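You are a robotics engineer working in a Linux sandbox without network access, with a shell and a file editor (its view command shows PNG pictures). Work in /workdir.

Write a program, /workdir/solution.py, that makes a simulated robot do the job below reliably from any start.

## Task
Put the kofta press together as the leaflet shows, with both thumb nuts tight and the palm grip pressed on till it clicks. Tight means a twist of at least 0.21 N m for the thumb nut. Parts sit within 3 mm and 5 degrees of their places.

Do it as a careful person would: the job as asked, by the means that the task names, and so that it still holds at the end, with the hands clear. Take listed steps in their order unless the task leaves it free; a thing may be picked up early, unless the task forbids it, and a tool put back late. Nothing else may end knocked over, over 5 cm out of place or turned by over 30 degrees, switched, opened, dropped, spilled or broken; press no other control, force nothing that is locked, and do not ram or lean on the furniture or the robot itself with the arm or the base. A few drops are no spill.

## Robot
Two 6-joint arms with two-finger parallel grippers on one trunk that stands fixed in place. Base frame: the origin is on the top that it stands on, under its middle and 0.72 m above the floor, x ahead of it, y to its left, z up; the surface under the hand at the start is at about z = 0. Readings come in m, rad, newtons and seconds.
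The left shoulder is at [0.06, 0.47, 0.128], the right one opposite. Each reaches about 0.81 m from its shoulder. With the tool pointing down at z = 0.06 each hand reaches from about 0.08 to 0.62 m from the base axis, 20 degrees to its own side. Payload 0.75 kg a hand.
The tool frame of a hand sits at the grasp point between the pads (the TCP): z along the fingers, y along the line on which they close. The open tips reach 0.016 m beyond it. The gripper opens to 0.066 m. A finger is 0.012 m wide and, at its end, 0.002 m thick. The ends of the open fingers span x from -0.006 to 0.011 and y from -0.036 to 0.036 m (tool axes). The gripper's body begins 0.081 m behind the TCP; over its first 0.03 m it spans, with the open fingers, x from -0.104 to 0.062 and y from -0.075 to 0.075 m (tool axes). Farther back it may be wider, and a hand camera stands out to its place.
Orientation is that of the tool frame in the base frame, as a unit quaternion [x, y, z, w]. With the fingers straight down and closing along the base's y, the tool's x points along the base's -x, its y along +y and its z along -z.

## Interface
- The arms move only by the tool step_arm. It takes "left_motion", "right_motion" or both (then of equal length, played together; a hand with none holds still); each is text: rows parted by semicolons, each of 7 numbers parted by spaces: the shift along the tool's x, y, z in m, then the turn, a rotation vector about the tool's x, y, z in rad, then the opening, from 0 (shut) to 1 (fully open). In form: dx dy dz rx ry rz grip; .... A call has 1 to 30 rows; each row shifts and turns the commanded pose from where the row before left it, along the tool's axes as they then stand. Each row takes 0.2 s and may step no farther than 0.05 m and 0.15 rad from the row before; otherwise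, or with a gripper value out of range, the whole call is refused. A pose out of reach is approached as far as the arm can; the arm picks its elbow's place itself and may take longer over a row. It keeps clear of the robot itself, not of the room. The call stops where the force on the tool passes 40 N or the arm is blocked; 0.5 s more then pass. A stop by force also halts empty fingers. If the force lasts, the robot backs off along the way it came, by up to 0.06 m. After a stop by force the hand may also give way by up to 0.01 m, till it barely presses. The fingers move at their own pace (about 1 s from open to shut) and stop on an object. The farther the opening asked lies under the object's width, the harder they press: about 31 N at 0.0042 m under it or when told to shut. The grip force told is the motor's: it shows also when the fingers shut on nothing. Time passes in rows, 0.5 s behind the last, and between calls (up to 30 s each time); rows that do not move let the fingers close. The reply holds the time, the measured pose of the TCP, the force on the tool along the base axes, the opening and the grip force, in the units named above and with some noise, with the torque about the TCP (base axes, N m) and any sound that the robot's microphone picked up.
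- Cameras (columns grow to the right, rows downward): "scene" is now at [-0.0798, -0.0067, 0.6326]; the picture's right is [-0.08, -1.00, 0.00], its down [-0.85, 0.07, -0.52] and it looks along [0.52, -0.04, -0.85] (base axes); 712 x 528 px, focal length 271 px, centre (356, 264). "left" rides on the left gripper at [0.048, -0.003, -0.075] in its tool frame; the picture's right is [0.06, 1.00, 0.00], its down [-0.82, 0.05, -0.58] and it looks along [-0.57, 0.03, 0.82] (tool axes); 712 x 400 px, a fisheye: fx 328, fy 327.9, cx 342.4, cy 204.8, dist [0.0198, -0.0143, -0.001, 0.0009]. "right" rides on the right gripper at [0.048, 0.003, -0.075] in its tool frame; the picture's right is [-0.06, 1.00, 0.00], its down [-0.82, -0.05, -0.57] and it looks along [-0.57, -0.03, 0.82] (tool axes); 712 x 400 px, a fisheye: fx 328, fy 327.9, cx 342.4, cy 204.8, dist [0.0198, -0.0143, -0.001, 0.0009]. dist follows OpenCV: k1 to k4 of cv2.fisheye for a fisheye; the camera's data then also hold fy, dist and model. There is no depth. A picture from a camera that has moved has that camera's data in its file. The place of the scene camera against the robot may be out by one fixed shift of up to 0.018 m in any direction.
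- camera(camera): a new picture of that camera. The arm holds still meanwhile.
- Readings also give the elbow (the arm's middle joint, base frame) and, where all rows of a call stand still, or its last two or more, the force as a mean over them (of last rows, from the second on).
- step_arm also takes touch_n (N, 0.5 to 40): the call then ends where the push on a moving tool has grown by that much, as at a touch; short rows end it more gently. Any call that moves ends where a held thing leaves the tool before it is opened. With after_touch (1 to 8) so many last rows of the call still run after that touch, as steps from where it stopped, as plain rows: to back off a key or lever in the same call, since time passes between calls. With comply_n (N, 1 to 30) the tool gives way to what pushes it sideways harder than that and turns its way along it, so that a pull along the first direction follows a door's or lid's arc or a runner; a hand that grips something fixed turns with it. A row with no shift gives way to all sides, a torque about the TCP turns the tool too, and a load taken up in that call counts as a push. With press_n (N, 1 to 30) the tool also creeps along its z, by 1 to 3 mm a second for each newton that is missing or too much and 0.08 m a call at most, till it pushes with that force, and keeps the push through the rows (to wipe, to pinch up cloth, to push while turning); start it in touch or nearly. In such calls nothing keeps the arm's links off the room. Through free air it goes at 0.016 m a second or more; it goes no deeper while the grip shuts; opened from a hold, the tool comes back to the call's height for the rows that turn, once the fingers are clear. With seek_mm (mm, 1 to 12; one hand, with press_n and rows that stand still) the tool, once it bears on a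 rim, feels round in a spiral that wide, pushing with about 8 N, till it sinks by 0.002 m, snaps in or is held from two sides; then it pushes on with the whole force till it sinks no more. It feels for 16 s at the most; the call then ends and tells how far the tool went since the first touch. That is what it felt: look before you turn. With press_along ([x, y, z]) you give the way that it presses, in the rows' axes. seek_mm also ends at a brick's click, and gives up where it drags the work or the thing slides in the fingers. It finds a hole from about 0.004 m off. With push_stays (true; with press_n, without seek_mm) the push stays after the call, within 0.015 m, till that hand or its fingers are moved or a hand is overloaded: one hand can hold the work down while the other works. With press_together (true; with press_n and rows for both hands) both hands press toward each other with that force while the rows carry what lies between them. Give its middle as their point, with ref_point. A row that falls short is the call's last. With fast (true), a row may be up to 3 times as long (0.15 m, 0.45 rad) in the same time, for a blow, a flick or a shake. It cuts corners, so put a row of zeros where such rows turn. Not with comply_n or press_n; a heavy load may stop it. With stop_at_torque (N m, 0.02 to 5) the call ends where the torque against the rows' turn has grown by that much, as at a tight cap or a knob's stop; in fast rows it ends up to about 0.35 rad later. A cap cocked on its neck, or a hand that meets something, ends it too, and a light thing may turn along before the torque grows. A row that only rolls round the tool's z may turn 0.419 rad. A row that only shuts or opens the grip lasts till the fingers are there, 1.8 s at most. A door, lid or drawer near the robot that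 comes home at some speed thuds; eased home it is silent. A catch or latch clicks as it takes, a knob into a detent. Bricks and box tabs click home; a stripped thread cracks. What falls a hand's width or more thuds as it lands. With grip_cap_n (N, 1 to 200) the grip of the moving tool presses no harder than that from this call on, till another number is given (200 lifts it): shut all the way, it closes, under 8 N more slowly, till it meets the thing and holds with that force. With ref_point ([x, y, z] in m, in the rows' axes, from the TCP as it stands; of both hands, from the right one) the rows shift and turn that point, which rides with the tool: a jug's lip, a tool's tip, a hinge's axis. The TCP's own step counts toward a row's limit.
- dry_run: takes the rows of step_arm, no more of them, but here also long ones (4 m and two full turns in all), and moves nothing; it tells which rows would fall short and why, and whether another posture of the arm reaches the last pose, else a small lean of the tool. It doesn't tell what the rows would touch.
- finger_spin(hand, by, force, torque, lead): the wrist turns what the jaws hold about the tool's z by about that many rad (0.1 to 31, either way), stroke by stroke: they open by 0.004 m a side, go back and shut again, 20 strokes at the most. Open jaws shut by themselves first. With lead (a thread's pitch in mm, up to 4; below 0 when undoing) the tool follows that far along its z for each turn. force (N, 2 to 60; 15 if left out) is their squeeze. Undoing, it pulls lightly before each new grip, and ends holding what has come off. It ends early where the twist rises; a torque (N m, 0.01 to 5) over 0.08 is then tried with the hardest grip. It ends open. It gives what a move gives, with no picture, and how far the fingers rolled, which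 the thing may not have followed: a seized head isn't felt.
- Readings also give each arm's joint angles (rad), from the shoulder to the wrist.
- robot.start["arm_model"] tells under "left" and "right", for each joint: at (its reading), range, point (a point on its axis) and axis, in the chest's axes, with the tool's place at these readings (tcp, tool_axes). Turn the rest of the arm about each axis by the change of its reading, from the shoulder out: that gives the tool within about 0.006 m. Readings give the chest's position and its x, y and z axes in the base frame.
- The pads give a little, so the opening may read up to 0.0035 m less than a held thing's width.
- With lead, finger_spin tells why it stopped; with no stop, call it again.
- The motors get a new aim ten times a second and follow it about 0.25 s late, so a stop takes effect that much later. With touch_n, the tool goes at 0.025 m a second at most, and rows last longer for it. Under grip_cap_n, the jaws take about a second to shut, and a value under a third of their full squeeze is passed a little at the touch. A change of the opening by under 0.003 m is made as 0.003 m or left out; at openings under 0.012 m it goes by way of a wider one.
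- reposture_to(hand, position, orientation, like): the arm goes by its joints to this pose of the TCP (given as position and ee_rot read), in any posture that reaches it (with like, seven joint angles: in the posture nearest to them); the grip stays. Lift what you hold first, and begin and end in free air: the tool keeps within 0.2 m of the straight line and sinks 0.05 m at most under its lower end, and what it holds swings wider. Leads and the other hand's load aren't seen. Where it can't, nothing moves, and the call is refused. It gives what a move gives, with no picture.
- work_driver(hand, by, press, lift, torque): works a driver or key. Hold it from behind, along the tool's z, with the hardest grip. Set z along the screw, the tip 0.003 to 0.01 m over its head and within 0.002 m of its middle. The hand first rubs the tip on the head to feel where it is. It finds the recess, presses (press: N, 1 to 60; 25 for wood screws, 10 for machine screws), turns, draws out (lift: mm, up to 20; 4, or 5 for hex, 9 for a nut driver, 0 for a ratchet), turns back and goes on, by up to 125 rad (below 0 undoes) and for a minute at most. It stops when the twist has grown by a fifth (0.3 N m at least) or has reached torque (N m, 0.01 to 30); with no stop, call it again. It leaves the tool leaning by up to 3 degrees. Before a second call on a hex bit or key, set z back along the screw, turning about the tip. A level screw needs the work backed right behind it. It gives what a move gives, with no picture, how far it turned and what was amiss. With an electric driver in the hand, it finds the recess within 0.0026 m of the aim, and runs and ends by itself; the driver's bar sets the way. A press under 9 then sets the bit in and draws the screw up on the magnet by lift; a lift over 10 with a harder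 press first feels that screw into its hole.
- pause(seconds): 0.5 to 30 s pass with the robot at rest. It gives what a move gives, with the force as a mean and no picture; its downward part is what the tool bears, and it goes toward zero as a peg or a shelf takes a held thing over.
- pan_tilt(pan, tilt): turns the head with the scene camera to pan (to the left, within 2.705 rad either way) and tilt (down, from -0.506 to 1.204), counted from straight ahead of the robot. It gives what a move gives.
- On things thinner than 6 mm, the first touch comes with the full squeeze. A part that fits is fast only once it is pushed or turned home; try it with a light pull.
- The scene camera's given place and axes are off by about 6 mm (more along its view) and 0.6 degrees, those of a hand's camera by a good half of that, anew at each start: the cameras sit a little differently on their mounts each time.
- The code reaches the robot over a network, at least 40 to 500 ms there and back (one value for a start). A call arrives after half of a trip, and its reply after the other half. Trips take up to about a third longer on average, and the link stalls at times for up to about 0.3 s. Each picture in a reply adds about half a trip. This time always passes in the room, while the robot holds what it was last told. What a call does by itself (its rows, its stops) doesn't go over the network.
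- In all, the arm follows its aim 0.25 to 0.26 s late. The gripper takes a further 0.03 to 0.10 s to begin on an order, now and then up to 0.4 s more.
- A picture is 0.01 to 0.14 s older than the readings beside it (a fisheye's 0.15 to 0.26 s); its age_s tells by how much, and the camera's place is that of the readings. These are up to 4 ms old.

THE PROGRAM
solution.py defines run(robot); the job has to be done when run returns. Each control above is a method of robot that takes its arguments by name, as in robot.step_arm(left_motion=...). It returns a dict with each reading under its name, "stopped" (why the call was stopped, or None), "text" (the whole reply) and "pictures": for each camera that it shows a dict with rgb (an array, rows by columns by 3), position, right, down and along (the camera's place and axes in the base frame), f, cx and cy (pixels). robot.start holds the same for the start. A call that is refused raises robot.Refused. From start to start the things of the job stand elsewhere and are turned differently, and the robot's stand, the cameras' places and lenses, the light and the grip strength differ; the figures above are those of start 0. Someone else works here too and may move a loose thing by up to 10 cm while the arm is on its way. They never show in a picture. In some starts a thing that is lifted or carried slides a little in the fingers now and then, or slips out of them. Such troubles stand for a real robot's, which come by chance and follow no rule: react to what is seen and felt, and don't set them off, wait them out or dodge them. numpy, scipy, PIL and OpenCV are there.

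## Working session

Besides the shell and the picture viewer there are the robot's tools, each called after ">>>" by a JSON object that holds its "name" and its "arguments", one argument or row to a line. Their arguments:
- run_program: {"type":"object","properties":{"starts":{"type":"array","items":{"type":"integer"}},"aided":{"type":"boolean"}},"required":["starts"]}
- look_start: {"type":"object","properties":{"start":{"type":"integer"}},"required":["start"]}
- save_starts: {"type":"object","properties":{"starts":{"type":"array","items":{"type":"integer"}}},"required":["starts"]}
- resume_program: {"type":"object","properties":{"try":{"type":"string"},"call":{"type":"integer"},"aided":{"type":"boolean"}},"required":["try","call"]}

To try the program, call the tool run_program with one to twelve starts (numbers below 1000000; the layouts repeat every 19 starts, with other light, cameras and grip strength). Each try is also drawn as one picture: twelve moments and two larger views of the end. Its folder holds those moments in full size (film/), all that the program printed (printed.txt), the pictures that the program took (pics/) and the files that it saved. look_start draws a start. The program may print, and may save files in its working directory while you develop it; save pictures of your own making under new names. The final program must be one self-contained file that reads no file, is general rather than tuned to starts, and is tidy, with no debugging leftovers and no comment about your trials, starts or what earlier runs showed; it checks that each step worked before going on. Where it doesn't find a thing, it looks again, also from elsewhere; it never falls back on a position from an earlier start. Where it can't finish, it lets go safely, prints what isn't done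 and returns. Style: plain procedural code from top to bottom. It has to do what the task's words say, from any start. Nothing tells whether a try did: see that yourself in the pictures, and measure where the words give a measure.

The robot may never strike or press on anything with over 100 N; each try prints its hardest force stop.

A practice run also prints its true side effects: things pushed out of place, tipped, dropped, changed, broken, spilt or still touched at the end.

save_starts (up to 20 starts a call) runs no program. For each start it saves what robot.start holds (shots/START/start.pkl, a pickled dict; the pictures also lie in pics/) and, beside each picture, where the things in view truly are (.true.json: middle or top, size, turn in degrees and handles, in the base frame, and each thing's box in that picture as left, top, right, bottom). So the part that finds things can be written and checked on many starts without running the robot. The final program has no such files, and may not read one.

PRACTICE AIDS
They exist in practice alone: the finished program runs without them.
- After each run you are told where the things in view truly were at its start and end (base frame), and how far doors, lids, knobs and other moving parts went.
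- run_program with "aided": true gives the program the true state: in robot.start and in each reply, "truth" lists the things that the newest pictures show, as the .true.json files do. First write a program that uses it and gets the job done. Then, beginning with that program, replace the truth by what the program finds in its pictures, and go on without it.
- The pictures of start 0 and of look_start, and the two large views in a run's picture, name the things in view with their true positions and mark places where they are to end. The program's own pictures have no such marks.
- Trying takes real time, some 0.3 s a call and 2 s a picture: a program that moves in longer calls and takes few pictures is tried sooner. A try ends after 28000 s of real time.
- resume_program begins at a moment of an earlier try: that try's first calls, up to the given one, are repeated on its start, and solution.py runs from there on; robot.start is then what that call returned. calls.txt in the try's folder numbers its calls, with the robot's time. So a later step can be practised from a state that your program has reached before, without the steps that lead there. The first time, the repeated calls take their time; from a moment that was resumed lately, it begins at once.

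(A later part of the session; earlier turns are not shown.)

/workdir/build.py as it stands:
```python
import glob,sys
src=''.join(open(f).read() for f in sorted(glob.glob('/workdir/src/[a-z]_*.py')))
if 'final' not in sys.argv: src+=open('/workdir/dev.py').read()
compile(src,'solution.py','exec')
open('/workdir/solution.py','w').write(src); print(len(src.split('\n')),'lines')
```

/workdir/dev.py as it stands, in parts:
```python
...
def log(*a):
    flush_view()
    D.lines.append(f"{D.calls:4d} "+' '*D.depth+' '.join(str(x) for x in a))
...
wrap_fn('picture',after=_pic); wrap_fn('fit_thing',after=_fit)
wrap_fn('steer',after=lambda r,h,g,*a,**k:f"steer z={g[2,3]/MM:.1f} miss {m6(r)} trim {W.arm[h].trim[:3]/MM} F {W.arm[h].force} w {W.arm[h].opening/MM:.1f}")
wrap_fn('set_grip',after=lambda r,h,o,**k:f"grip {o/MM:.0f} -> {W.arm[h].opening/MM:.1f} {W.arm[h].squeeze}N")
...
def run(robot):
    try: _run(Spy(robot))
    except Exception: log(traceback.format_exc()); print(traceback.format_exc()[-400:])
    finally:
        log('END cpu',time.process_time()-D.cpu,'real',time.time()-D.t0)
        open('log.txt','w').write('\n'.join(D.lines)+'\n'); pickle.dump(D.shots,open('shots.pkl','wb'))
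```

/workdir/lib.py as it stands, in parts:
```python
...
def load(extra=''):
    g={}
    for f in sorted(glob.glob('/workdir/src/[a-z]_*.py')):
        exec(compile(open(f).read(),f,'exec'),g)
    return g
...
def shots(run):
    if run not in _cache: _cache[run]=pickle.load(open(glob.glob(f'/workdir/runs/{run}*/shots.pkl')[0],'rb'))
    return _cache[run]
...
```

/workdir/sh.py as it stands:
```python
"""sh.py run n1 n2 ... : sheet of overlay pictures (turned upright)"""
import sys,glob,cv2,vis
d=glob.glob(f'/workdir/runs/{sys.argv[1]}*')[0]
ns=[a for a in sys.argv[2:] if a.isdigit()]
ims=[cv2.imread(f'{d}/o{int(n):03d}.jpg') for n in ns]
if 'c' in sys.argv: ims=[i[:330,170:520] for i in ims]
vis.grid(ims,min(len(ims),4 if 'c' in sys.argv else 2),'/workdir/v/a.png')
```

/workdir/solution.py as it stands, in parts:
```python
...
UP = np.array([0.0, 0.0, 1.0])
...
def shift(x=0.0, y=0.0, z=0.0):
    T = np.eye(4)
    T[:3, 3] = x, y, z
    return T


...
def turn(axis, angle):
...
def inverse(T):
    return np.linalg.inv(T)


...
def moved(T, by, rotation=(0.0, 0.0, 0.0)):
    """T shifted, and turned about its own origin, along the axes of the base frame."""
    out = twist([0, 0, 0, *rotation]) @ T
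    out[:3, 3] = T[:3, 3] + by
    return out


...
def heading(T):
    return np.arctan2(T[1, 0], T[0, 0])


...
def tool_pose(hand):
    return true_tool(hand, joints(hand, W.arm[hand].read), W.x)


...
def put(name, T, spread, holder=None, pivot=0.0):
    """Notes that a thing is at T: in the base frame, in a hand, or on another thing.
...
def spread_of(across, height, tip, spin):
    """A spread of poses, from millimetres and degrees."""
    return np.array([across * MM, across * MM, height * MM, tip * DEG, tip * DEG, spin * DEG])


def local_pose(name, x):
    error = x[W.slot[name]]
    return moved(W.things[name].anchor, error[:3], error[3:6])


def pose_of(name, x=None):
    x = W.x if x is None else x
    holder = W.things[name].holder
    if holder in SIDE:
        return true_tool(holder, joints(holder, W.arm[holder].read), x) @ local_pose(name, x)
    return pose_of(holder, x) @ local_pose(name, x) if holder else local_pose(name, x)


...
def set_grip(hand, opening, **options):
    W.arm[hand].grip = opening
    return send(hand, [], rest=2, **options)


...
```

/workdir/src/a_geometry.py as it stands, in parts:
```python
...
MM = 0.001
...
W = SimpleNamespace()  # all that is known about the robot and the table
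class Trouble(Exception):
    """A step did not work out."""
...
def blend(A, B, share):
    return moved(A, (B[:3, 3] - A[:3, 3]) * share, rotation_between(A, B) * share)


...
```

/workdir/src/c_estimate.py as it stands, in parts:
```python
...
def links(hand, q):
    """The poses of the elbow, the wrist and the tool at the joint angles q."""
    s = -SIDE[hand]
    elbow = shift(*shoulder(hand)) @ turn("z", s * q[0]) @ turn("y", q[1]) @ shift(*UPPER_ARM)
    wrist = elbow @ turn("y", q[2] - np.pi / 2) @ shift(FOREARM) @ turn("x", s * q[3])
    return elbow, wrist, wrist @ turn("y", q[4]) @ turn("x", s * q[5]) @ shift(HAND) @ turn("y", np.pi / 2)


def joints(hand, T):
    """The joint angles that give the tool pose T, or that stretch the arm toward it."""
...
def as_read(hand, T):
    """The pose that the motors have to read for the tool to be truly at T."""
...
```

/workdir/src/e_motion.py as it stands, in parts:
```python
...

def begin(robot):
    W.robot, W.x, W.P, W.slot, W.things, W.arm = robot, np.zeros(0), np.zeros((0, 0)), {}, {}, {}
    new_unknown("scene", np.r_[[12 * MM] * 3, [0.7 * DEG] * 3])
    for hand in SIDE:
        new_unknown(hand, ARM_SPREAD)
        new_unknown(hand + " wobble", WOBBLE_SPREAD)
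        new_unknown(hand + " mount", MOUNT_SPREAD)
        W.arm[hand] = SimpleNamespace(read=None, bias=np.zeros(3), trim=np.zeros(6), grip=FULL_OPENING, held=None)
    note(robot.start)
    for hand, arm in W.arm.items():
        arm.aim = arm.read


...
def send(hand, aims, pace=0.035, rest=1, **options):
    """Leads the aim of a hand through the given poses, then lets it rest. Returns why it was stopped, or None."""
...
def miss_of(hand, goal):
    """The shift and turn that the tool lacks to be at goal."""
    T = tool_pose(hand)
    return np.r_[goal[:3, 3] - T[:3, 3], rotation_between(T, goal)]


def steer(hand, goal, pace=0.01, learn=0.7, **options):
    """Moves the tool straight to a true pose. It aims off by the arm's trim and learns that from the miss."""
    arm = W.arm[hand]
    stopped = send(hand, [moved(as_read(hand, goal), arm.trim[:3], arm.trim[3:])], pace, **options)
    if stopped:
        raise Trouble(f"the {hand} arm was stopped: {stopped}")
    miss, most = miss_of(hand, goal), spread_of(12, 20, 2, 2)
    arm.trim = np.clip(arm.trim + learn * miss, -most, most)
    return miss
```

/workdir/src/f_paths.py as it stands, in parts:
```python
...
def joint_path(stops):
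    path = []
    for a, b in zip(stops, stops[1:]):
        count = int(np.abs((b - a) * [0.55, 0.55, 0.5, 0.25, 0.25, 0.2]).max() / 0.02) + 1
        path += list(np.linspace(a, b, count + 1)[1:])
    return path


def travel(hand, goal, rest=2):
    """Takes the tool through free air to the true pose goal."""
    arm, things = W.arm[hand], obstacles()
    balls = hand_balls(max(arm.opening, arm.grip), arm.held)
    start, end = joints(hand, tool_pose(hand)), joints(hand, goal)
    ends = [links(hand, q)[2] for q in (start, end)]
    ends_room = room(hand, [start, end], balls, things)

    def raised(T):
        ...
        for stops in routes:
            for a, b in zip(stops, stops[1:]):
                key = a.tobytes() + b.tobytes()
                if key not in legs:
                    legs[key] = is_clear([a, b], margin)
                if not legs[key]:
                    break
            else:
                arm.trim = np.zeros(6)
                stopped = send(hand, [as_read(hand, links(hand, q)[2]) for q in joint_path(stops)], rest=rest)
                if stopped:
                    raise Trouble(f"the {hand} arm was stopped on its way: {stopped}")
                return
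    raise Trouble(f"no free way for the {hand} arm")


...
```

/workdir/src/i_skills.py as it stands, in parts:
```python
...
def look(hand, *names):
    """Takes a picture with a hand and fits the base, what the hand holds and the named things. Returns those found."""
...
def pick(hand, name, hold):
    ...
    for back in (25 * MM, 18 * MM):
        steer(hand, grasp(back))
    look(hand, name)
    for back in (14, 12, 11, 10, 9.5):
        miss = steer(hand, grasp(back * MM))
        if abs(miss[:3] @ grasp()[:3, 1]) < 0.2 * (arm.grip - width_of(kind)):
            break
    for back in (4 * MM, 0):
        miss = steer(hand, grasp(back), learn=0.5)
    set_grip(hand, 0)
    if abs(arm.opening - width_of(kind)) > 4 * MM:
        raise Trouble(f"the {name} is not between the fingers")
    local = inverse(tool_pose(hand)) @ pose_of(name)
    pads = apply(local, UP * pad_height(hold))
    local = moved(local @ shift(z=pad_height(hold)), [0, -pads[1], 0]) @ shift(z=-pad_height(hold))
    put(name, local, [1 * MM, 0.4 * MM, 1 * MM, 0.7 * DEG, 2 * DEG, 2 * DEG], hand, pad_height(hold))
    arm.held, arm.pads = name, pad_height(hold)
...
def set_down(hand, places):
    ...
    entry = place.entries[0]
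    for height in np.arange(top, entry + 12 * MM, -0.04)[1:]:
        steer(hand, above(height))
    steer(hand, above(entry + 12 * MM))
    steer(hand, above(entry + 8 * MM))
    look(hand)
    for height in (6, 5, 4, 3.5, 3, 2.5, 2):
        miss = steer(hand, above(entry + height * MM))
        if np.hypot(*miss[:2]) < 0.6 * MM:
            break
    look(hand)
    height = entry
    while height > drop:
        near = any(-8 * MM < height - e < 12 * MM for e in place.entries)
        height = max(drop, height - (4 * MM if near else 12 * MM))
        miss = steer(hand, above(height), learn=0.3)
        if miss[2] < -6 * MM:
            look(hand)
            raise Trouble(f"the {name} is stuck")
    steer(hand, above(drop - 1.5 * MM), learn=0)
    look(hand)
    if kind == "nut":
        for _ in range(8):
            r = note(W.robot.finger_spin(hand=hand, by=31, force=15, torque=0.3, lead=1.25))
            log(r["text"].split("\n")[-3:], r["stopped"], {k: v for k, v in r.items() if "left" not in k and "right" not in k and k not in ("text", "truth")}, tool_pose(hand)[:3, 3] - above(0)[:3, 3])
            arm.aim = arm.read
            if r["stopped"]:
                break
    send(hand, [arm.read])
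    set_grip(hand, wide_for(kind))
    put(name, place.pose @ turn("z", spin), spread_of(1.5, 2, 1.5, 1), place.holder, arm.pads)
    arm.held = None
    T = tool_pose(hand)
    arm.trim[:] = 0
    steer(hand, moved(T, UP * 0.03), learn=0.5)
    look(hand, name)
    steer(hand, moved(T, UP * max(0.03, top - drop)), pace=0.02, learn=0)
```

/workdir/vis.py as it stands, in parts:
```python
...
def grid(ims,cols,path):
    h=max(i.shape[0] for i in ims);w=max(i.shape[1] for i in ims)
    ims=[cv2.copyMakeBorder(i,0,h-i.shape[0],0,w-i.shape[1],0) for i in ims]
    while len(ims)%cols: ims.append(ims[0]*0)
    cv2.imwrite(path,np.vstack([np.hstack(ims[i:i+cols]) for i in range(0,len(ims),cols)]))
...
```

>>> {"name": "run_program", "arguments": {
  "starts": [16]
}}

```text
start 16: the program ran to its end; ended at 311 s after 192 calls; force stops 0; side effects: none; picture: runs/010_start16/film.png
truly, at the start (base frame, m): press base middle [0.149, -0.126, 0.096], turned -167.0 degrees; drip cup middle [0.326, -0.166, 0.01], turned 7.0 degrees; leg sleeve middle [0.129, 0.101, 0.025], turned -50.0 degrees; leg sleeve middle [0.374, 0.033, 0.025], turned -32.0 degrees; ring cradle middle [0.281, 0.193, 0.02], turned -94.0 degrees; brass nozzle middle [0.263, 0.38, 0.022], turned -161.0 degrees; steel barrel middle [0.451, 0.044, 0.04], turned -171.0 degrees; piston middle [0.297, -0.069, 0.066], turned 48.0 degrees; barrel guide middle [0.053, -0.3, 0.009], turned 141.0 degrees; yoke bar middle [0.371, 0.186, 0.02], turned -94.0 degrees; thumb nut middle [0.223, -0.307, 0.007], turned 54.0 degrees; thumb nut middle [0.37, -0.319, 0.007], turned 48.0 degrees; palm grip middle [0.362, -0.388, 0.014], turned -34.0 degrees; wooden rest middle [0.321, 0.19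, 0.008], turned -94.0 degrees; drying board middle [0.175, 0.24, 0.022], turned -90.0 degrees; leaflet middle [0.561, 0.313, 0.133], turned -89.0 degrees
truly, at the end (base frame, m): press base middle [0.149, -0.126, 0.096], turned -167.0 degrees; drip cup middle [0.326, -0.166, 0.01], turned 7.0 degrees; leg sleeve middle [0.129, 0.101, 0.025], turned -50.0 degrees; leg sleeve middle [0.374, 0.033, 0.025], turned -32.0 degrees; ring cradle middle [0.281, 0.193, 0.02], turned -94.0 degrees; brass nozzle middle [0.263, 0.38, 0.022], turned -161.0 degrees; steel barrel middle [0.451, 0.044, 0.04], turned -171.0 degrees; piston middle [0.297, -0.069, 0.066], turned 48.0 degrees; barrel guide middle [0.053, -0.3, 0.009], turned 141.0 degrees; yoke bar middle [0.371, 0.186, 0.02], turned -94.0 degrees; thumb nut middle [0.223, -0.307, 0.007], turned 54.0 degrees; thumb nut middle [0.37, -0.319, 0.007], turned 48.0 degrees; palm grip middle [0.362, -0.388, 0.014], turned -34.0 degrees
```

```bash
cd /workdir; cat > t7.py <<'EOF'
import pickle,numpy as np,glob,cv2,vis
o=pickle.load(open(sorted(glob.glob('runs/*/fr.pkl'))[-1],'rb'))
ims=[]
for h in('right','left'):
    A=np.array([e[2] for e in o if e[0]==h]);R=np.array([e[4] for e in o if e[0]==h]);N=np.array([e[1] for e in o if e[0]==h])[1:]
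    for j in range(6):
        x=(A[1:,j]-R[:-1,j])*1000; y=(A[1:,j]-R[1:,j])*1000
        im=np.full((260,480,3),255,np.uint8)
        for t in range(-60,61,10): cv2.line(im,(240+t*4,0),(240+t*4,260),(200,200,200) if t else (0,0,0)); cv2.line(im,(0,130-t*4),(480,130-t*4),(200,200,200) if t else (0,0,0))
        for a,b,n in zip(x,y,N): cv2.circle(im,(int(240+np.clip(a,-59,59)*4),int(130-b*4)),2,(0,0,255) if n==1 else (255,0,0),-1)
        cv2.putText(im,f'{h} {j}',(5,15),0,0.5,(0,0,0)); ims.append(im)
vis.grid(ims,3,'v/a.png')
EOF
python t7.py
```

```text
(no output)
```

View /workdir/v/a.png

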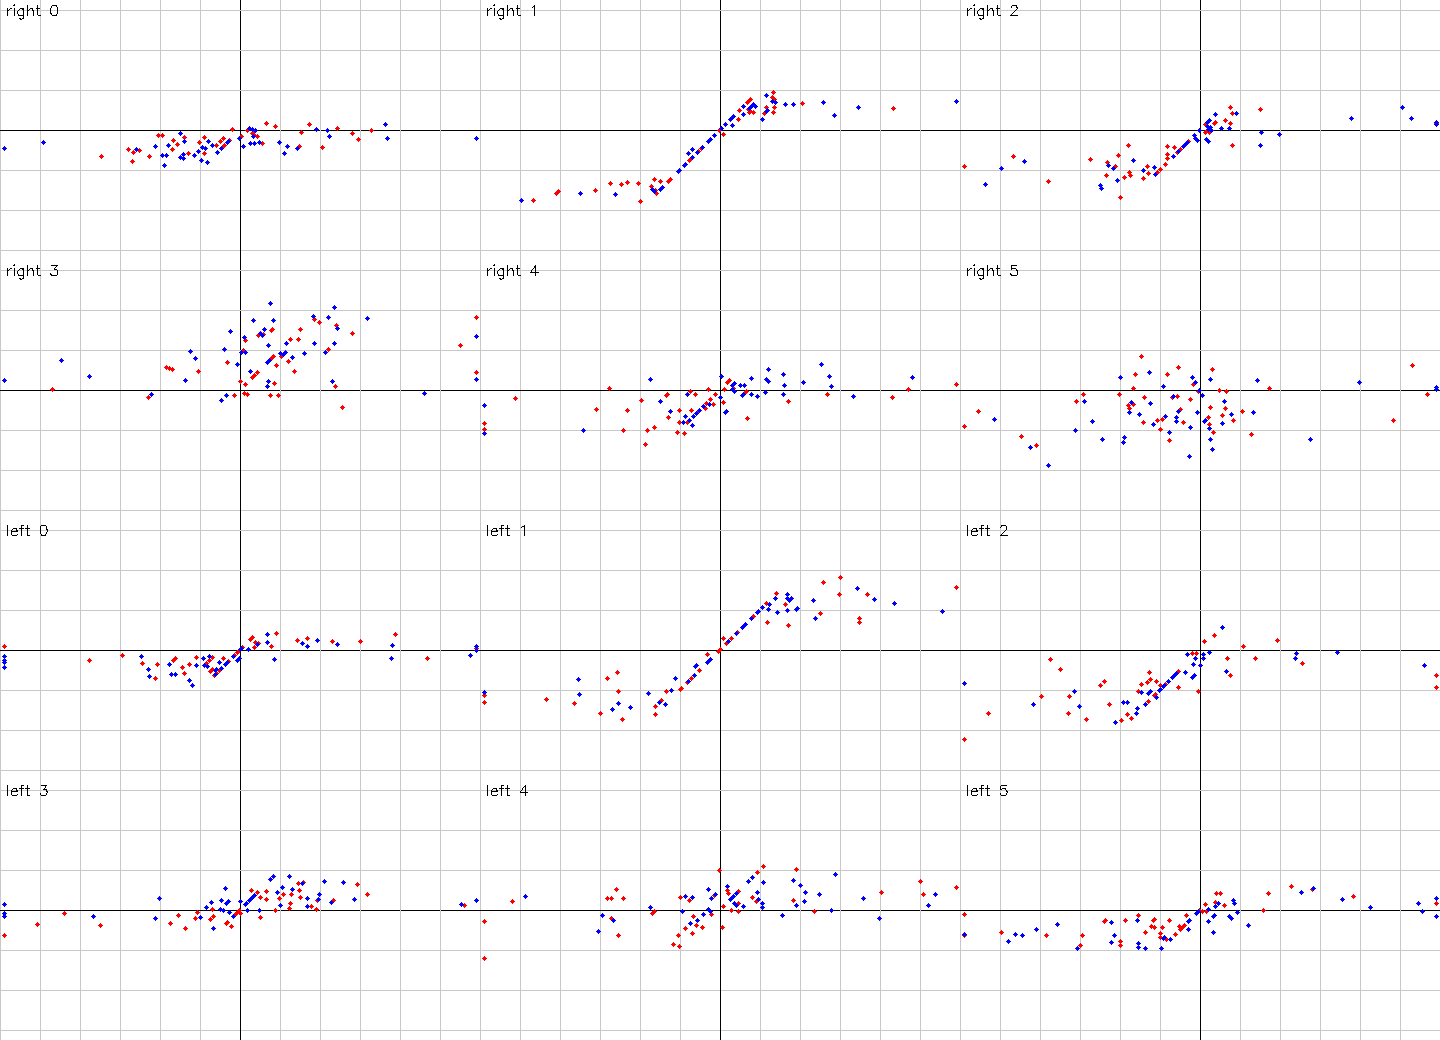

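```bash
cd /workdir; python - <<'EOF'
s=open('src/e_motion.py').read()
a=s.index('def steer')
s=s[:a]+'''def steer(hand, goal, pace=0.01, learn=0.45, **options):
    """Moves the tool straight to a true pose and returns the miss.

    Each joint is aimed past its goal by its friction, and by a trim that is learnt from the misses in free air.
    """
    arm = W.arm[hand]
    start, end = arm.goal if not learn else joints(hand, arm.read), joints(hand, as_read(hand, goal))
    lead = arm.trim + FRICTION * np.clip((end - start) / 0.002, -1, 1)
    first = blend(links(hand, start + lead)[2], links(hand, end + lead)[2], 0.1)
    is_long = np.linalg.norm(first[:3, 3] - links(hand, end + lead)[2][:3, 3]) > pace
    stopped = send(hand, [first] * int(is_long) + [links(hand, end + lead)[2]], pace, **options)
    if stopped:
        raise Trouble(f"the {hand} arm was stopped: {stopped}")
    arm.goal = end
    arm.trim = (arm.trim + learn * (end - joints(hand, arm.read)).clip(-0.012, 0.012)).clip(-0.03, 0.03)
    return miss_of(hand, goal)


def relax(hand):
    """Aims the arm at where it is, so that it presses on nothing."""
    arm = W.arm[hand]
    arm.goal = joints(hand, arm.read)
    send(hand, [links(hand, arm.goal + arm.trim)[2]], rest=0)


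'''
s=s.replace('''def begin(robot):''','''FRICTION = np.array([2.5, 10.5, 5, 2, 2.5, 2.5]) / 1000  # how far each joint trails its aim, in rad


def begin(robot):''')
s=s.replace("        arm.aim = arm.read\n\n\ndef note","        arm.aim, arm.goal = arm.read, joints(hand, arm.read)\n\n\ndef note")
s=s.replace('''            arm.aim = arm.read
            return reply''','''            arm.aim, arm.goal = arm.read, joints(hand, arm.read)
            return reply''')
open('src/e_motion.py','w').write(s)
s=open('src/f_paths.py').read()
s=s.replace('''                arm.trim = np.zeros(6)
                stopped = send(hand, [as_read(hand, links(hand, q)[2]) for q in joint_path(stops)], rest=rest)
                if stopped:
                    raise Trouble(f"the {hand} arm was stopped on its way: {stopped}")
                return
''','''                return follow(hand, joint_path(stops))
''')
s=s.replace('''def travel(hand, goal, rest=2):''','''def follow(hand, path):
    """Leads an arm through true postures, and learns its trim from how it ends."""
    arm = W.arm[hand]
    qs = [joints(hand, arm.read)] + [joints(hand, as_read(hand, links(hand, q)[2])) for q in path]
    leads = [FRICTION * np.clip((b - a) / 0.002, -1, 1) for a, b in zip(qs, qs[1:])]
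    stopped = send(hand, [links(hand, q + lead + arm.trim / 2)[2] for q, lead in zip(qs[1:], leads)], rest=2)
    if stopped:
        raise Trouble(f"the {hand} arm was stopped on its way: {stopped}")
    arm.goal = qs[-1]
    arm.trim = arm.trim / 2 + 0.7 * (arm.goal - joints(hand, arm.read)).clip(-0.015, 0.015)


def travel(hand, goal):''')
open('src/f_paths.py','w').write(s)
s=open('src/i_skills.py').read()
s=s.replace("    send(hand, [arm.read])\n","    relax(hand)\n").replace("    arm.trim[:] = 0\n","").replace("learn=0.3)","learn=0 if near else 0.3)").replace(", learn=0.5)",")")
s=s.replace("if np.hypot(*miss[:2]) < 0.6 * MM:","if np.hypot(*miss[:2]) < 0.7 * MM:")
open('src/i_skills.py','w').write(s)
s=open('dev.py').read()
s=s.replace("trim {W.arm[h].trim[:3]/MM} F {W.arm[h].force} w {W.arm[h].opening/MM:.1f}","trim {np.rint(W.arm[h].trim/MM).astype(int)} Fz {W.arm[h].force[2]}")
s=s.replace("print(traceback.format_exc()[-400:])","print(traceback.format_exc()[-90:])")
open('dev.py','w').write(s)
EOF
cat > lg.sh <<'EOF'
#!/bin/bash
# lg.sh run [from-pattern] [lines] [grep-v]
f=$(ls -d /workdir/runs/$1*|head -1)/log.txt
sed -n "/${2:-.}/,\$p" $f | grep -Ev "${4:-XXXX}" | grep -Ev '^ *(File|~|\^|try:|raise)' | sed 's/  */ /g; s/\[ /[/g; s/ \]/]/g; s/ t0\/0//g' | cut -c1-${5:-200} | head -${3:-60}
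EOF
chmod +x lg.sh; python build.py
```

```text
1222 lines
```

>>> {"name": "run_program", "arguments": {
  "starts": [0],
  "aided": true
}}

```text
start 0: the program ran to its end; ended at 502 s after 281 calls; force stops 0; side effects: press piston is still touched; picture: runs/011_start0/film.png
truly, at the start (base frame, m): press base middle [0.343, 0.095, 0.096], turned 116.0 degrees; drip cup middle [0.478, -0.216, 0.01], turned -94.0 degrees; leg sleeve middle [0.366, 0.428, 0.025], turned 159.0 degrees; leg sleeve middle [0.298, 0.338, 0.037], turned -17.0 degrees; ring cradle middle [0.397, 0.3, 0.02], turned -73.0 degrees; brass nozzle middle [0.181, 0.136, 0.022], turned -52.0 degrees; steel barrel middle [0.229, -0.361, 0.04], turned -124.0 degrees; piston middle [0.327, -0.197, 0.066], turned -39.0 degrees; barrel guide middle [0.318, -0.085, 0.009], turned 175.0 degrees; yoke bar middle [0.483, 0.326, 0.02], turned -73.0 degrees; thumb nut middle [0.476, 0.066, 0.007], turned -165.0 degrees; thumb nut middle [0.238, -0.06, 0.007], turned -123.0 degrees; palm grip middle [0.501, 0.171, 0.014], turned 151.0 degrees; wooden rest middle [0.435, 0.312, 0.008], turned -73.0 degrees; drying board middle [0.252, 0.364, 0.022], turned -77.0 degrees; leaflet middle [0.671, 0.357, 0.133], turned -93.0 degrees
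truly, at the end (base frame, m): press base middle [0.343, 0.095, 0.096], turned 116.0 degrees; drip cup middle [0.343, 0.095, 0.026], turned 162.0 degrees; leg sleeve middle [0.37, 0.04, 0.041], turned 33.0 degrees; leg sleeve middle [0.316, 0.15, 0.041], turned -105.0 degrees; ring cradle middle [0.342, 0.095, 0.07], turned -64.0 degrees; brass nozzle middle [0.342, 0.096, 0.068], turned -4.0 degrees; steel barrel middle [0.343, 0.096, 0.118], turned 132.0 degrees; piston middle [0.344, 0.096, 0.216], turned 101.0 degrees; barrel guide middle [0.318, -0.085, 0.009], turned 175.0 degrees; yoke bar middle [0.483, 0.327, 0.02], turned -73.0 degrees; thumb nut middle [0.476, 0.066, 0.007], turned -165.0 degrees; thumb nut middle [0.238, -0.06, 0.007], turned -123.0 degrees; palm grip middle [0.501, 0.171, 0.014], turned 151.0 degrees; wooden rest middle [0.435, 0.312, 0.008], turned -73.0 degrees; drying board middle [0.252, 0.364, 0.022], turned -77.0 degrees
et_down
    raise Trouble(f"the {name} is stuck")
<run_path>.Trouble: the piston is stuck
```

```bash
cd /workdir; ./lg.sh 011 "PICK piston" 48 XXX 150; tail -1 runs/011_start0/log.txt; ./lg.sh 011 "PICK cradle" 34 "pic|travel" 90
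```

```text
 255 PICK piston right tilt 50 q=[1. 0.6 1.3 -0.5 1.9 2.5] cpu 43 real 528
 256 travel right [323.6 -165. 136.6] tilt 50 miss [0.6 -1.6 -2.2]
 257 pic 57 right piston:0.66 e[0 0 0];
 258 steer z=130.2 miss [0. -0.1 2.4 0.2 -0.1 -0.2] trim [-1 -6 4 -1 -2 1] Fz -0.7
 259 steer z=125.7 miss [-0.4 -0.3 2.1 0.2 0.1 -0.2] trim [-1 -8 3 1 0 1] Fz -1.1
 260 pic 58 right piston:0.53 e[0 1 0];
 261 steer z=123.1 miss [-0. -0.1 0.7 0.1 0.1 -0.1] trim [-2 -9 3 1 0 0] Fz -0.2
 262 steer z=116.7 miss [-0.4 1.2 -0.4 0. -0.3 0.3] trim [0 -9 3 0 -1 2] Fz -1.4
 263 steer z=114.1 miss [-0.3 -0.1 -1. -0.3 0.1 -0.2] trim [0 -6 2 0 1 2] Fz -0.7
 264 grip 0 -> 8.8 31.1N
 265 steer z=160.4 miss [0.1 -0.2 2.2 -0.2 -0.2 -0.3] trim [0 -6 2 0 1 2] Fz -2.7
 266 pic 59 right piston:0.65 e[-1 1 0] t1/0 L[-0.9 -0.1 0.9 -0. -0.7 -0.];
 266 SET_DOWN right
 268 travel right [339.1 90.3 293.2] tilt 49 miss [0.7 -0.1 1.7]
 269 pic 60 right piston:0.66 e[0 -1 0] t0/1 L[-1.9 -0. 2.1 0.1 -1.4 0.1];
 270 steer z=285.2 miss [0.6 -0.1 0.2 0.2 -0.1 -0.1] trim [-2 -5 1 5 -3 -3] Fz 0.5
 271 steer z=281.2 miss [0.6 -0.4 -1.4 0.2 -0.1 -0.3] trim [-2 -6 6 1 -8 2] Fz 0.7
 272 pic 61 right piston:0.66 e[0 0 0] t0/2 L[-2.3 0.1 2.6 0.2 -1.7 0.2];
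 273 steer z=279.3 miss [0.5 -0.9 0.9 0. -0.1 -0.] trim [-3 -8 7 0 -9 2] Fz 1.8
 274 steer z=278.3 miss [-1.1 0.4 3.2 0.2 -0.2 0.] trim [-1 -8 5 -1 -8 3] Fz 1.4
 275 steer z=277.3 miss [-0.8 0.2 1.9 0.1 -0.1 0.2] trim [-1 -9 4 -1 -7 1] Fz 0.3
 276 steer z=276.8 miss [-0.7 -0.1 1.6 0.1 0. -0.] trim [0 -10 4 -1 -6 2] Fz 1.5
 277 pic 62 right piston:0.64 e[0 0 0] t0/2 L[-2.7 0.1 3. 0.2 -1.9 0.3];
 278 steer z=269.3 miss [0. -0.5 2.6 -0.1 0.1 -0.2] trim [0 -10 4 -1 -6 2] Fz 2.5
 279 steer z=265.3 miss [0.4 0.1 -1.5 -0.3 0.3 -0.1] trim [0 -10 4 -1 -6 2] Fz 4.5
 280 steer z=253.3 miss [-1.3 -0.6 -12.4 -1.3 0.9 -0.1] trim [0 -8 7 0 -5 3] Fz 10.8
 281 pic 63 right base:0.89 e[-1 0 0]; piston:0.66 e[0 1 1] t2/1 L[-2.8 0.1 3.1 0.2 -2. 0.3];
 281 TROUBLE the piston is stuck
 281 Traceback (most recent call last):
 set_down(plan[1], places)
<run_path>.Trouble: the piston is stuck

 281 END cpu 45.335517896 real 571.4678828716278
 281 END cpu 45.335517896 real 571.4678828716278
 147 PICK cradle left tilt 0 q=[0.5 0.3 1.9 -0. 1. -0.] cpu 28 real 324
 151 steer z=55.0 miss [-0.1 1. -1.2 0.1 -0.1 -0.1] trim [-4 -5 6 -1 -9 -4] Fz 1.1
 152 steer z=48.0 miss [0.3 0.8 -0.6 0.1 -0.1 -0.1] trim [-4 -4 7 -3 -10 -5] Fz 1.6
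 154 steer z=44.0 miss [0.3 0.8 0.3 0.1 -0.1 -0.1] trim [-4 -5 7 -4 -10 -6] Fz 1.3
 155 steer z=42.0 miss [0.6 0.1 -0.2 -0. -0. 0.2] trim [-5 -4 6 -4 -10 -5] Fz 2.2
 156 steer z=34.0 miss [0.6 -0.3 0.3 -0. 0.1 -0.2] trim [-5 -3 4 -3 -9 -7] Fz 1.7
 157 steer z=30.0 miss [-0.5 0.7 -0.3 0.1 0.3 0.4] trim [-6 -2 4 -3 -6 -4] Fz 1.8
 158 grip 0 -> 59.8 30.5N
 159 steer z=75.1 miss [0.8 -0.3 4.2 -0.4 -0.6 0.2] trim [-6 -2 4 -3 -6 -4] Fz -4.8
 160 SET_DOWN left
 164 steer z=219.3 miss [-2.4 0.5 5.3 -0.6 -0. -0.] trim [-7 -17 14 6 -13 -4] Fz 2.1
 165 steer z=215.3 miss [-1.3 0.1 2.6 -0.2 0.1 -0.] trim [-7 -19 13 8 -11 -4] Fz 1.4
 167 steer z=213.3 miss [-0.1 0.4 1. -0. -0.2 0.1] trim [-7 -21 14 6 -12 -4] Fz 1.9
 169 steer z=203.3 miss [-0.3 0.3 0.9 -0.2 -0.3 -0.] trim [-7 -21 14 6 -12 -4] Fz 1.3
 170 steer z=199.3 miss [-0.2 0.5 1.8 -0. -0.2 0.1] trim [-7 -21 14 6 -12 -4] Fz 1.5
 171 steer z=187.3 miss [0.2 0.1 0.9 -0. -0.3 -0.] trim [-7 -21 14 5 -12 -3] Fz 0.9
 172 steer z=175.3 miss [-0.8 -0.7 0.5 -0.1 0.1 -0.1] trim [-6 -21 14 6 -11 -4] Fz 1.2
 173 steer z=163.3 miss [0.1 -1. 1.6 -0.1 -0.1 -0.1] trim [-6 -21 12 6 -11 -3] Fz 0.9
 174 steer z=151.3 miss [-0.4 -0.3 -2.3 0.2 0.2 0.] trim [-6 -20 12 6 -11 -3] Fz 2.2
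 175 steer z=139.3 miss [-0.3 -0.6 -3.3 0.4 0.2 -0.2] trim [-5 -17 12 6 -11 -4] Fz 0.1
 176 steer z=127.3 miss [0. -0.2 -1.7 0.4 0.3 -0.1] trim [-5 -15 10 6 -9 -4] Fz 2.1
 177 steer z=115.3 miss [0.1 -0. -1.6 0.5 0.1 -0.1] trim [-5 -13 8 5 -7 -4] Fz 0.8
 178 steer z=103.3 miss [-0.4 -0.7 -0.6 0.1 0.2 -0.2] trim [-5 -12 7 5 -6 -5] Fz 1.4
 179 steer z=91.3 miss [-0. 0.1 -0.9 -0.1 -0. -0.2] trim [-5 -12 8 5 -7 -7] Fz 1.6
 180 steer z=80.3 miss [0.3 -0.3 -1. 0. -0. 0.2] trim [-5 -11 8 5 -7 -6] Fz 0.8
 181 steer z=78.8 miss [0.2 -0.2 -2. 0. -0. 0.2] trim [-5 -11 8 5 -7 -6] Fz 3.6
 184 grip 66 -> 66.1 0.1N
 185 steer z=111.3 miss [0. -0.1 3.5 -0.4 -0.2 0.1] trim [-5 -15 8 6 -7 -5] Fz -2.2
 187 steer z=230.0 miss [0.2 -0.6 -5.9 0.6 0.4 0.1] trim [-5 -15 8 6 -7 -5] Fz -3.2
 187 PICK nozzle left tilt 0 q=[1.2 0.2 2. -0. 1. 0.1] cpu 34 real 391
 191 steer z=72.0 miss [-0.4 0.2 0.1 -0. 0.1 0.4] trim [-4 -10 5 7 -2 -7] Fz 1.9
 192 steer z=65.0 miss [-0.2 0.4 -0.5 0.1 0.2 0.2] trim [-4 -10 5 8 -1 -6] Fz 1.9
 194 steer z=61.0 miss [-0. -0.8 -0.5 0.1 0.2 0.2] trim [-5 -8 3 9 0 -6] Fz 2.3
 195 steer z=51.0 miss [-0.2 -0.2 -0.1 0.1 0.2 0.] trim [-5 -7 2 11 1 -7] Fz 3.5
```

```bash
cd /workdir; python sh.py 011 58 59 62 63 c; grep pic runs/011_start0/log.txt | sed -n '17,56p' | sed 's/  */ /g; s/\[ /[/g; s/ \]/]/g; s/ t0\/0//g; s/L\[[^]]*\]//g' | cut -c6-110 | paste - - 
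```

```text
ic 17 left sleeve:0.88 e[0 1 0];	ic 18 left sleeve:0.72 e[0 0 0];
ic 19 left sleeve:0.89 e[0 1 1] ;	ic 20 left base:0.71 e[-1 0 0]; sleeve:0.86 e[1 1 2] t1/1 ;
ic 21 left base:0.78 e[-1 0 0]; sleeve:0.87 e[0 0 2] ;	ic 22 left base:0.78 e[-1 0 0]; sleeve:0.84 e[0 -1 2] ;
ic 23 left base:0.82 e[0 0 0]; sleeve:0.76 e[-1 0 1] ;	pic 24 left base:0.81 e[0 0 0]; sleeve:0.76 e[-1 0 1] ;
pic 25 left sleeve 2:0.79 e[-1 0 0];	pic 26 left sleeve 2:0.67 e[-1 0 0];
pic 27 left sleeve 2:0.91 e[-1 0 0] t1/0 ;	pic 28 left base:0.63 e[0 0 0]; sleeve 2:0.83 e[0 2 1] t1/1 ;
pic 29 left base:0.61 e[0 0 0]; sleeve 2:0.80 e[0 2 0] ;	pic 30 left base:0.61 e[0 0 0]; sleeve 2:0.83 e[0 2 0] ;
pic 31 left base:0.87 e[0 0 0]; sleeve 2:0.71 e[0 0 1] t0/1 ;	pic 32 left base:0.71 e[-1 0 0]; sleeve 2:0.79 e[-1 0 1] ;
pic 33 left base:0.68 e[-1 0 0]; cradle:0.86 e[0 1 0];	pic 34 left base:0.69 e[-1 0 0]; cradle:0.85 e[0 1 0];
pic 35 left base:0.69 e[-1 0 0]; cradle:0.71 e[-1 1 1] t1/1 ;	pic 36 left base:0.70 e[-1 0 0]; cradle:0.68 e[0 0 0] t1/1 ;
pic 37 left base:0.67 e[-1 0 0]; cradle:0.69 e[-1 0 1] ;	pic 38 left base:0.65 e[-1 0 0]; cradle:0.69 e[0 0 0] ;
pic 39 left base:0.74 e[-1 0 0]; cradle:0.74 e[0 0 1] ;	pic 40 left base:0.77 e[-1 0 0]; cradle:0.80 e[0 0 1] ;
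pic 41 left base:0.86 e[-1 0 0]; nozzle:0.82 e[-1 0 0];	pic 42 left base:0.85 e[-1 0 0]; nozzle:0.80 e[-1 0 0];
pic 43 left base:0.86 e[-1 0 0]; nozzle:0.81 e[-1 0 0] t1/0 ;	pic 44 left base:0.76 e[-1 0 0]; nozzle:0.77 e[0 0 0] t1/1 ;
pic 45 left base:0.72 e[-1 0 0]; nozzle:0.77 e[0 -1 0] ;	pic 46 left base:0.73 e[-1 0 0]; nozzle:0.79 e[0 0 0] ;
pic 47 left base:0.73 e[-1 0 0]; nozzle:0.75 e[0 -1 0] ;	pic 48 left base:0.78 e[-1 0 0]; nozzle:0.79 e[0 -1 0] ;
pic 49 right barrel:0.90 e[-2 -1 0];	pic 50 right barrel:0.92 e[-2 -1 0];
pic 51 right barrel:0.58 e[-1 -1 0] t1/0 ;	pic 52 right base:0.72 e[-1 0 0]; barrel:0.84 e[0 0 0] t1/1 ;
pic 53 right base:0.70 e[-1 0 0]; barrel:0.84 e[0 1 -1] ;	pic 54 right base:0.72 e[-1 0 0]; barrel:0.84 e[-1 1 0] ;
pic 55 right base:0.81 e[-1 0 0]; barrel:0.88 e[0 0 -1] ;	pic 56 right base:0.76 e[-1 0 0]; barrel:0.81 e[-1 0 -1] ;
```

View /workdir/v/a.png

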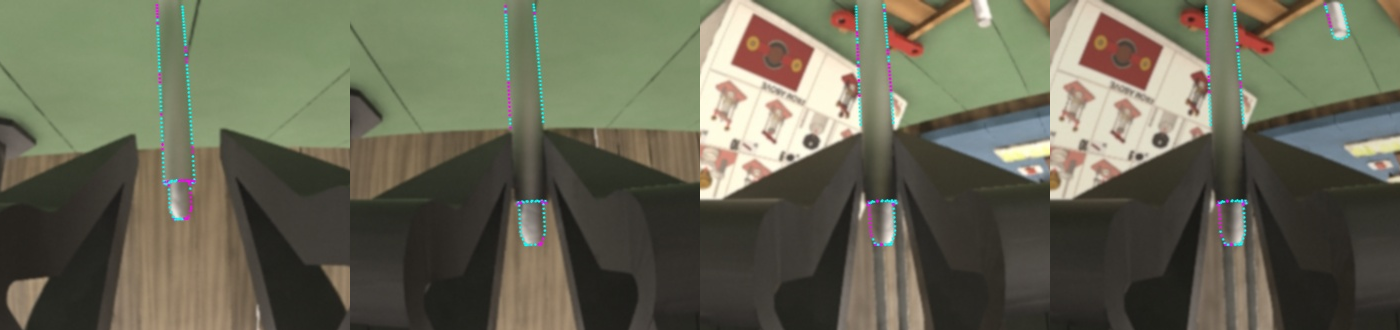

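```bash
cd /workdir; sed -n '278,284p' runs/011_start0/calls.txt | cut -c1-100; cat > resume.py <<'EOF'
"""resume.py run pic file : builds solution.py that restores the state of that picture and runs file's body()"""
import sys,glob,pickle,base64,zlib,lib
src=''.join(open(f).read() for f in sorted(glob.glob('/workdir/src/[a-z]_*.py')))
s=lib.shots(sys.argv[1])[int(sys.argv[2])-1]['state']
s['P']=s['P'].astype('float64')
blob=base64.b64encode(zlib.compress(pickle.dumps(s))).decode()
src+=f'''
import pickle,base64,zlib
def run(robot):
    vars(W).update(pickle.loads(zlib.decompress(base64.b64decode("{blob}")))); W.robot=robot
    body()
'''+open(sys.argv[3]).read()+open('/workdir/dev.py').read()
open('/workdir/solution.py','w').write(src)
line=[l for l in open(glob.glob(f'/workdir/runs/{sys.argv[1]}*/log.txt')[0]) if f' pic {sys.argv[2]} ' in l][0]
print('call',line.split()[0])
EOF
cat > x1.py <<'EOF'
def body():
    h='right'; arm=W.arm[h]
    relax(h); look(h)
    T0=tool_pose(h); log('z',T0[2,3]/MM)
    steer(h,moved(T0,UP*0.003),learn=0); look(h)
    # upright again, centred on the base
    put('piston',W.things['piston'].anchor,spread_of(0.3,0.3,0.1,0.1),h)
    def above(z): return moved(pose_of('base')@shift(z=z*MM)@turn('z',heading(inverse(pose_of('base'))@pose_of('piston')))@inverse(local_pose('piston',W.x)),0)
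    for z in (152,149,146,143,140,136,130,120,110,100,90,82,78,75):
        m=steer(h,above(z),learn=0)
        if z in(146,130,75): look(h)
        if m[2]<-0.015: break
    relax(h); set_grip(h,0.026); look(h)
EOF
python resume.py 011 63 x1.py
```

```text
278 499.2 s step_arm
279 500.3 s step_arm
280 501.9 s step_arm
281 502.1 s camera
call 281
```

>>> {"name": "resume_program", "arguments": {
  "try": "011_start0",
  "call": 281,
  "aided": true
}}

```text
start 0: the program ran to its end; ended at 516 s after 16 calls; force stops 0; side effects: none; picture: runs/012_start0/film.png
truly, at the start (base frame, m): press base middle [0.343, 0.095, 0.096], turned 116.0 degrees; drip cup middle [0.478, -0.216, 0.01], turned -94.0 degrees; leg sleeve middle [0.366, 0.428, 0.025], turned 159.0 degrees; leg sleeve middle [0.298, 0.338, 0.037], turned -17.0 degrees; ring cradle middle [0.397, 0.3, 0.02], turned -73.0 degrees; brass nozzle middle [0.181, 0.136, 0.022], turned -52.0 degrees; steel barrel middle [0.229, -0.361, 0.04], turned -124.0 degrees; piston middle [0.327, -0.197, 0.066], turned -39.0 degrees; barrel guide middle [0.318, -0.085, 0.009], turned 175.0 degrees; yoke bar middle [0.483, 0.326, 0.02], turned -73.0 degrees; thumb nut middle [0.476, 0.066, 0.007], turned -165.0 degrees; thumb nut middle [0.238, -0.06, 0.007], turned -123.0 degrees; palm grip middle [0.501, 0.171, 0.014], turned 151.0 degrees; wooden rest middle [0.435, 0.312, 0.008], turned -73.0 degrees; drying board middle [0.252, 0.364, 0.022], turned -77.0 degrees; leaflet middle [0.671, 0.357, 0.133], turned -93.0 degrees
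truly, at the end (base frame, m): press base middle [0.343, 0.095, 0.096], turned 116.0 degrees; drip cup middle [0.343, 0.095, 0.026], turned 162.0 degrees; leg sleeve middle [0.37, 0.04, 0.041], turned 33.0 degrees; leg sleeve middle [0.316, 0.15, 0.041], turned -105.0 degrees; ring cradle middle [0.342, 0.095, 0.07], turned -64.0 degrees; brass nozzle middle [0.342, 0.096, 0.068], turned -4.0 degrees; steel barrel middle [0.342, 0.095, 0.118], turned 132.0 degrees; piston middle [0.342, 0.095, 0.213], turned 102.0 degrees; barrel guide middle [0.318, -0.085, 0.009], turned 175.0 degrees; yoke bar middle [0.483, 0.327, 0.02], turned -73.0 degrees; thumb nut middle [0.476, 0.066, 0.007], turned -165.0 degrees; thumb nut middle [0.238, -0.06, 0.007], turned -123.0 degrees; palm grip middle [0.501, 0.171, 0.014], turned 151.0 degrees; wooden rest middle [0.435, 0.312, 0.008], turned -73.0 degrees; drying board middle [0.252, 0.364, 0.022], turned -77.0 degrees
```

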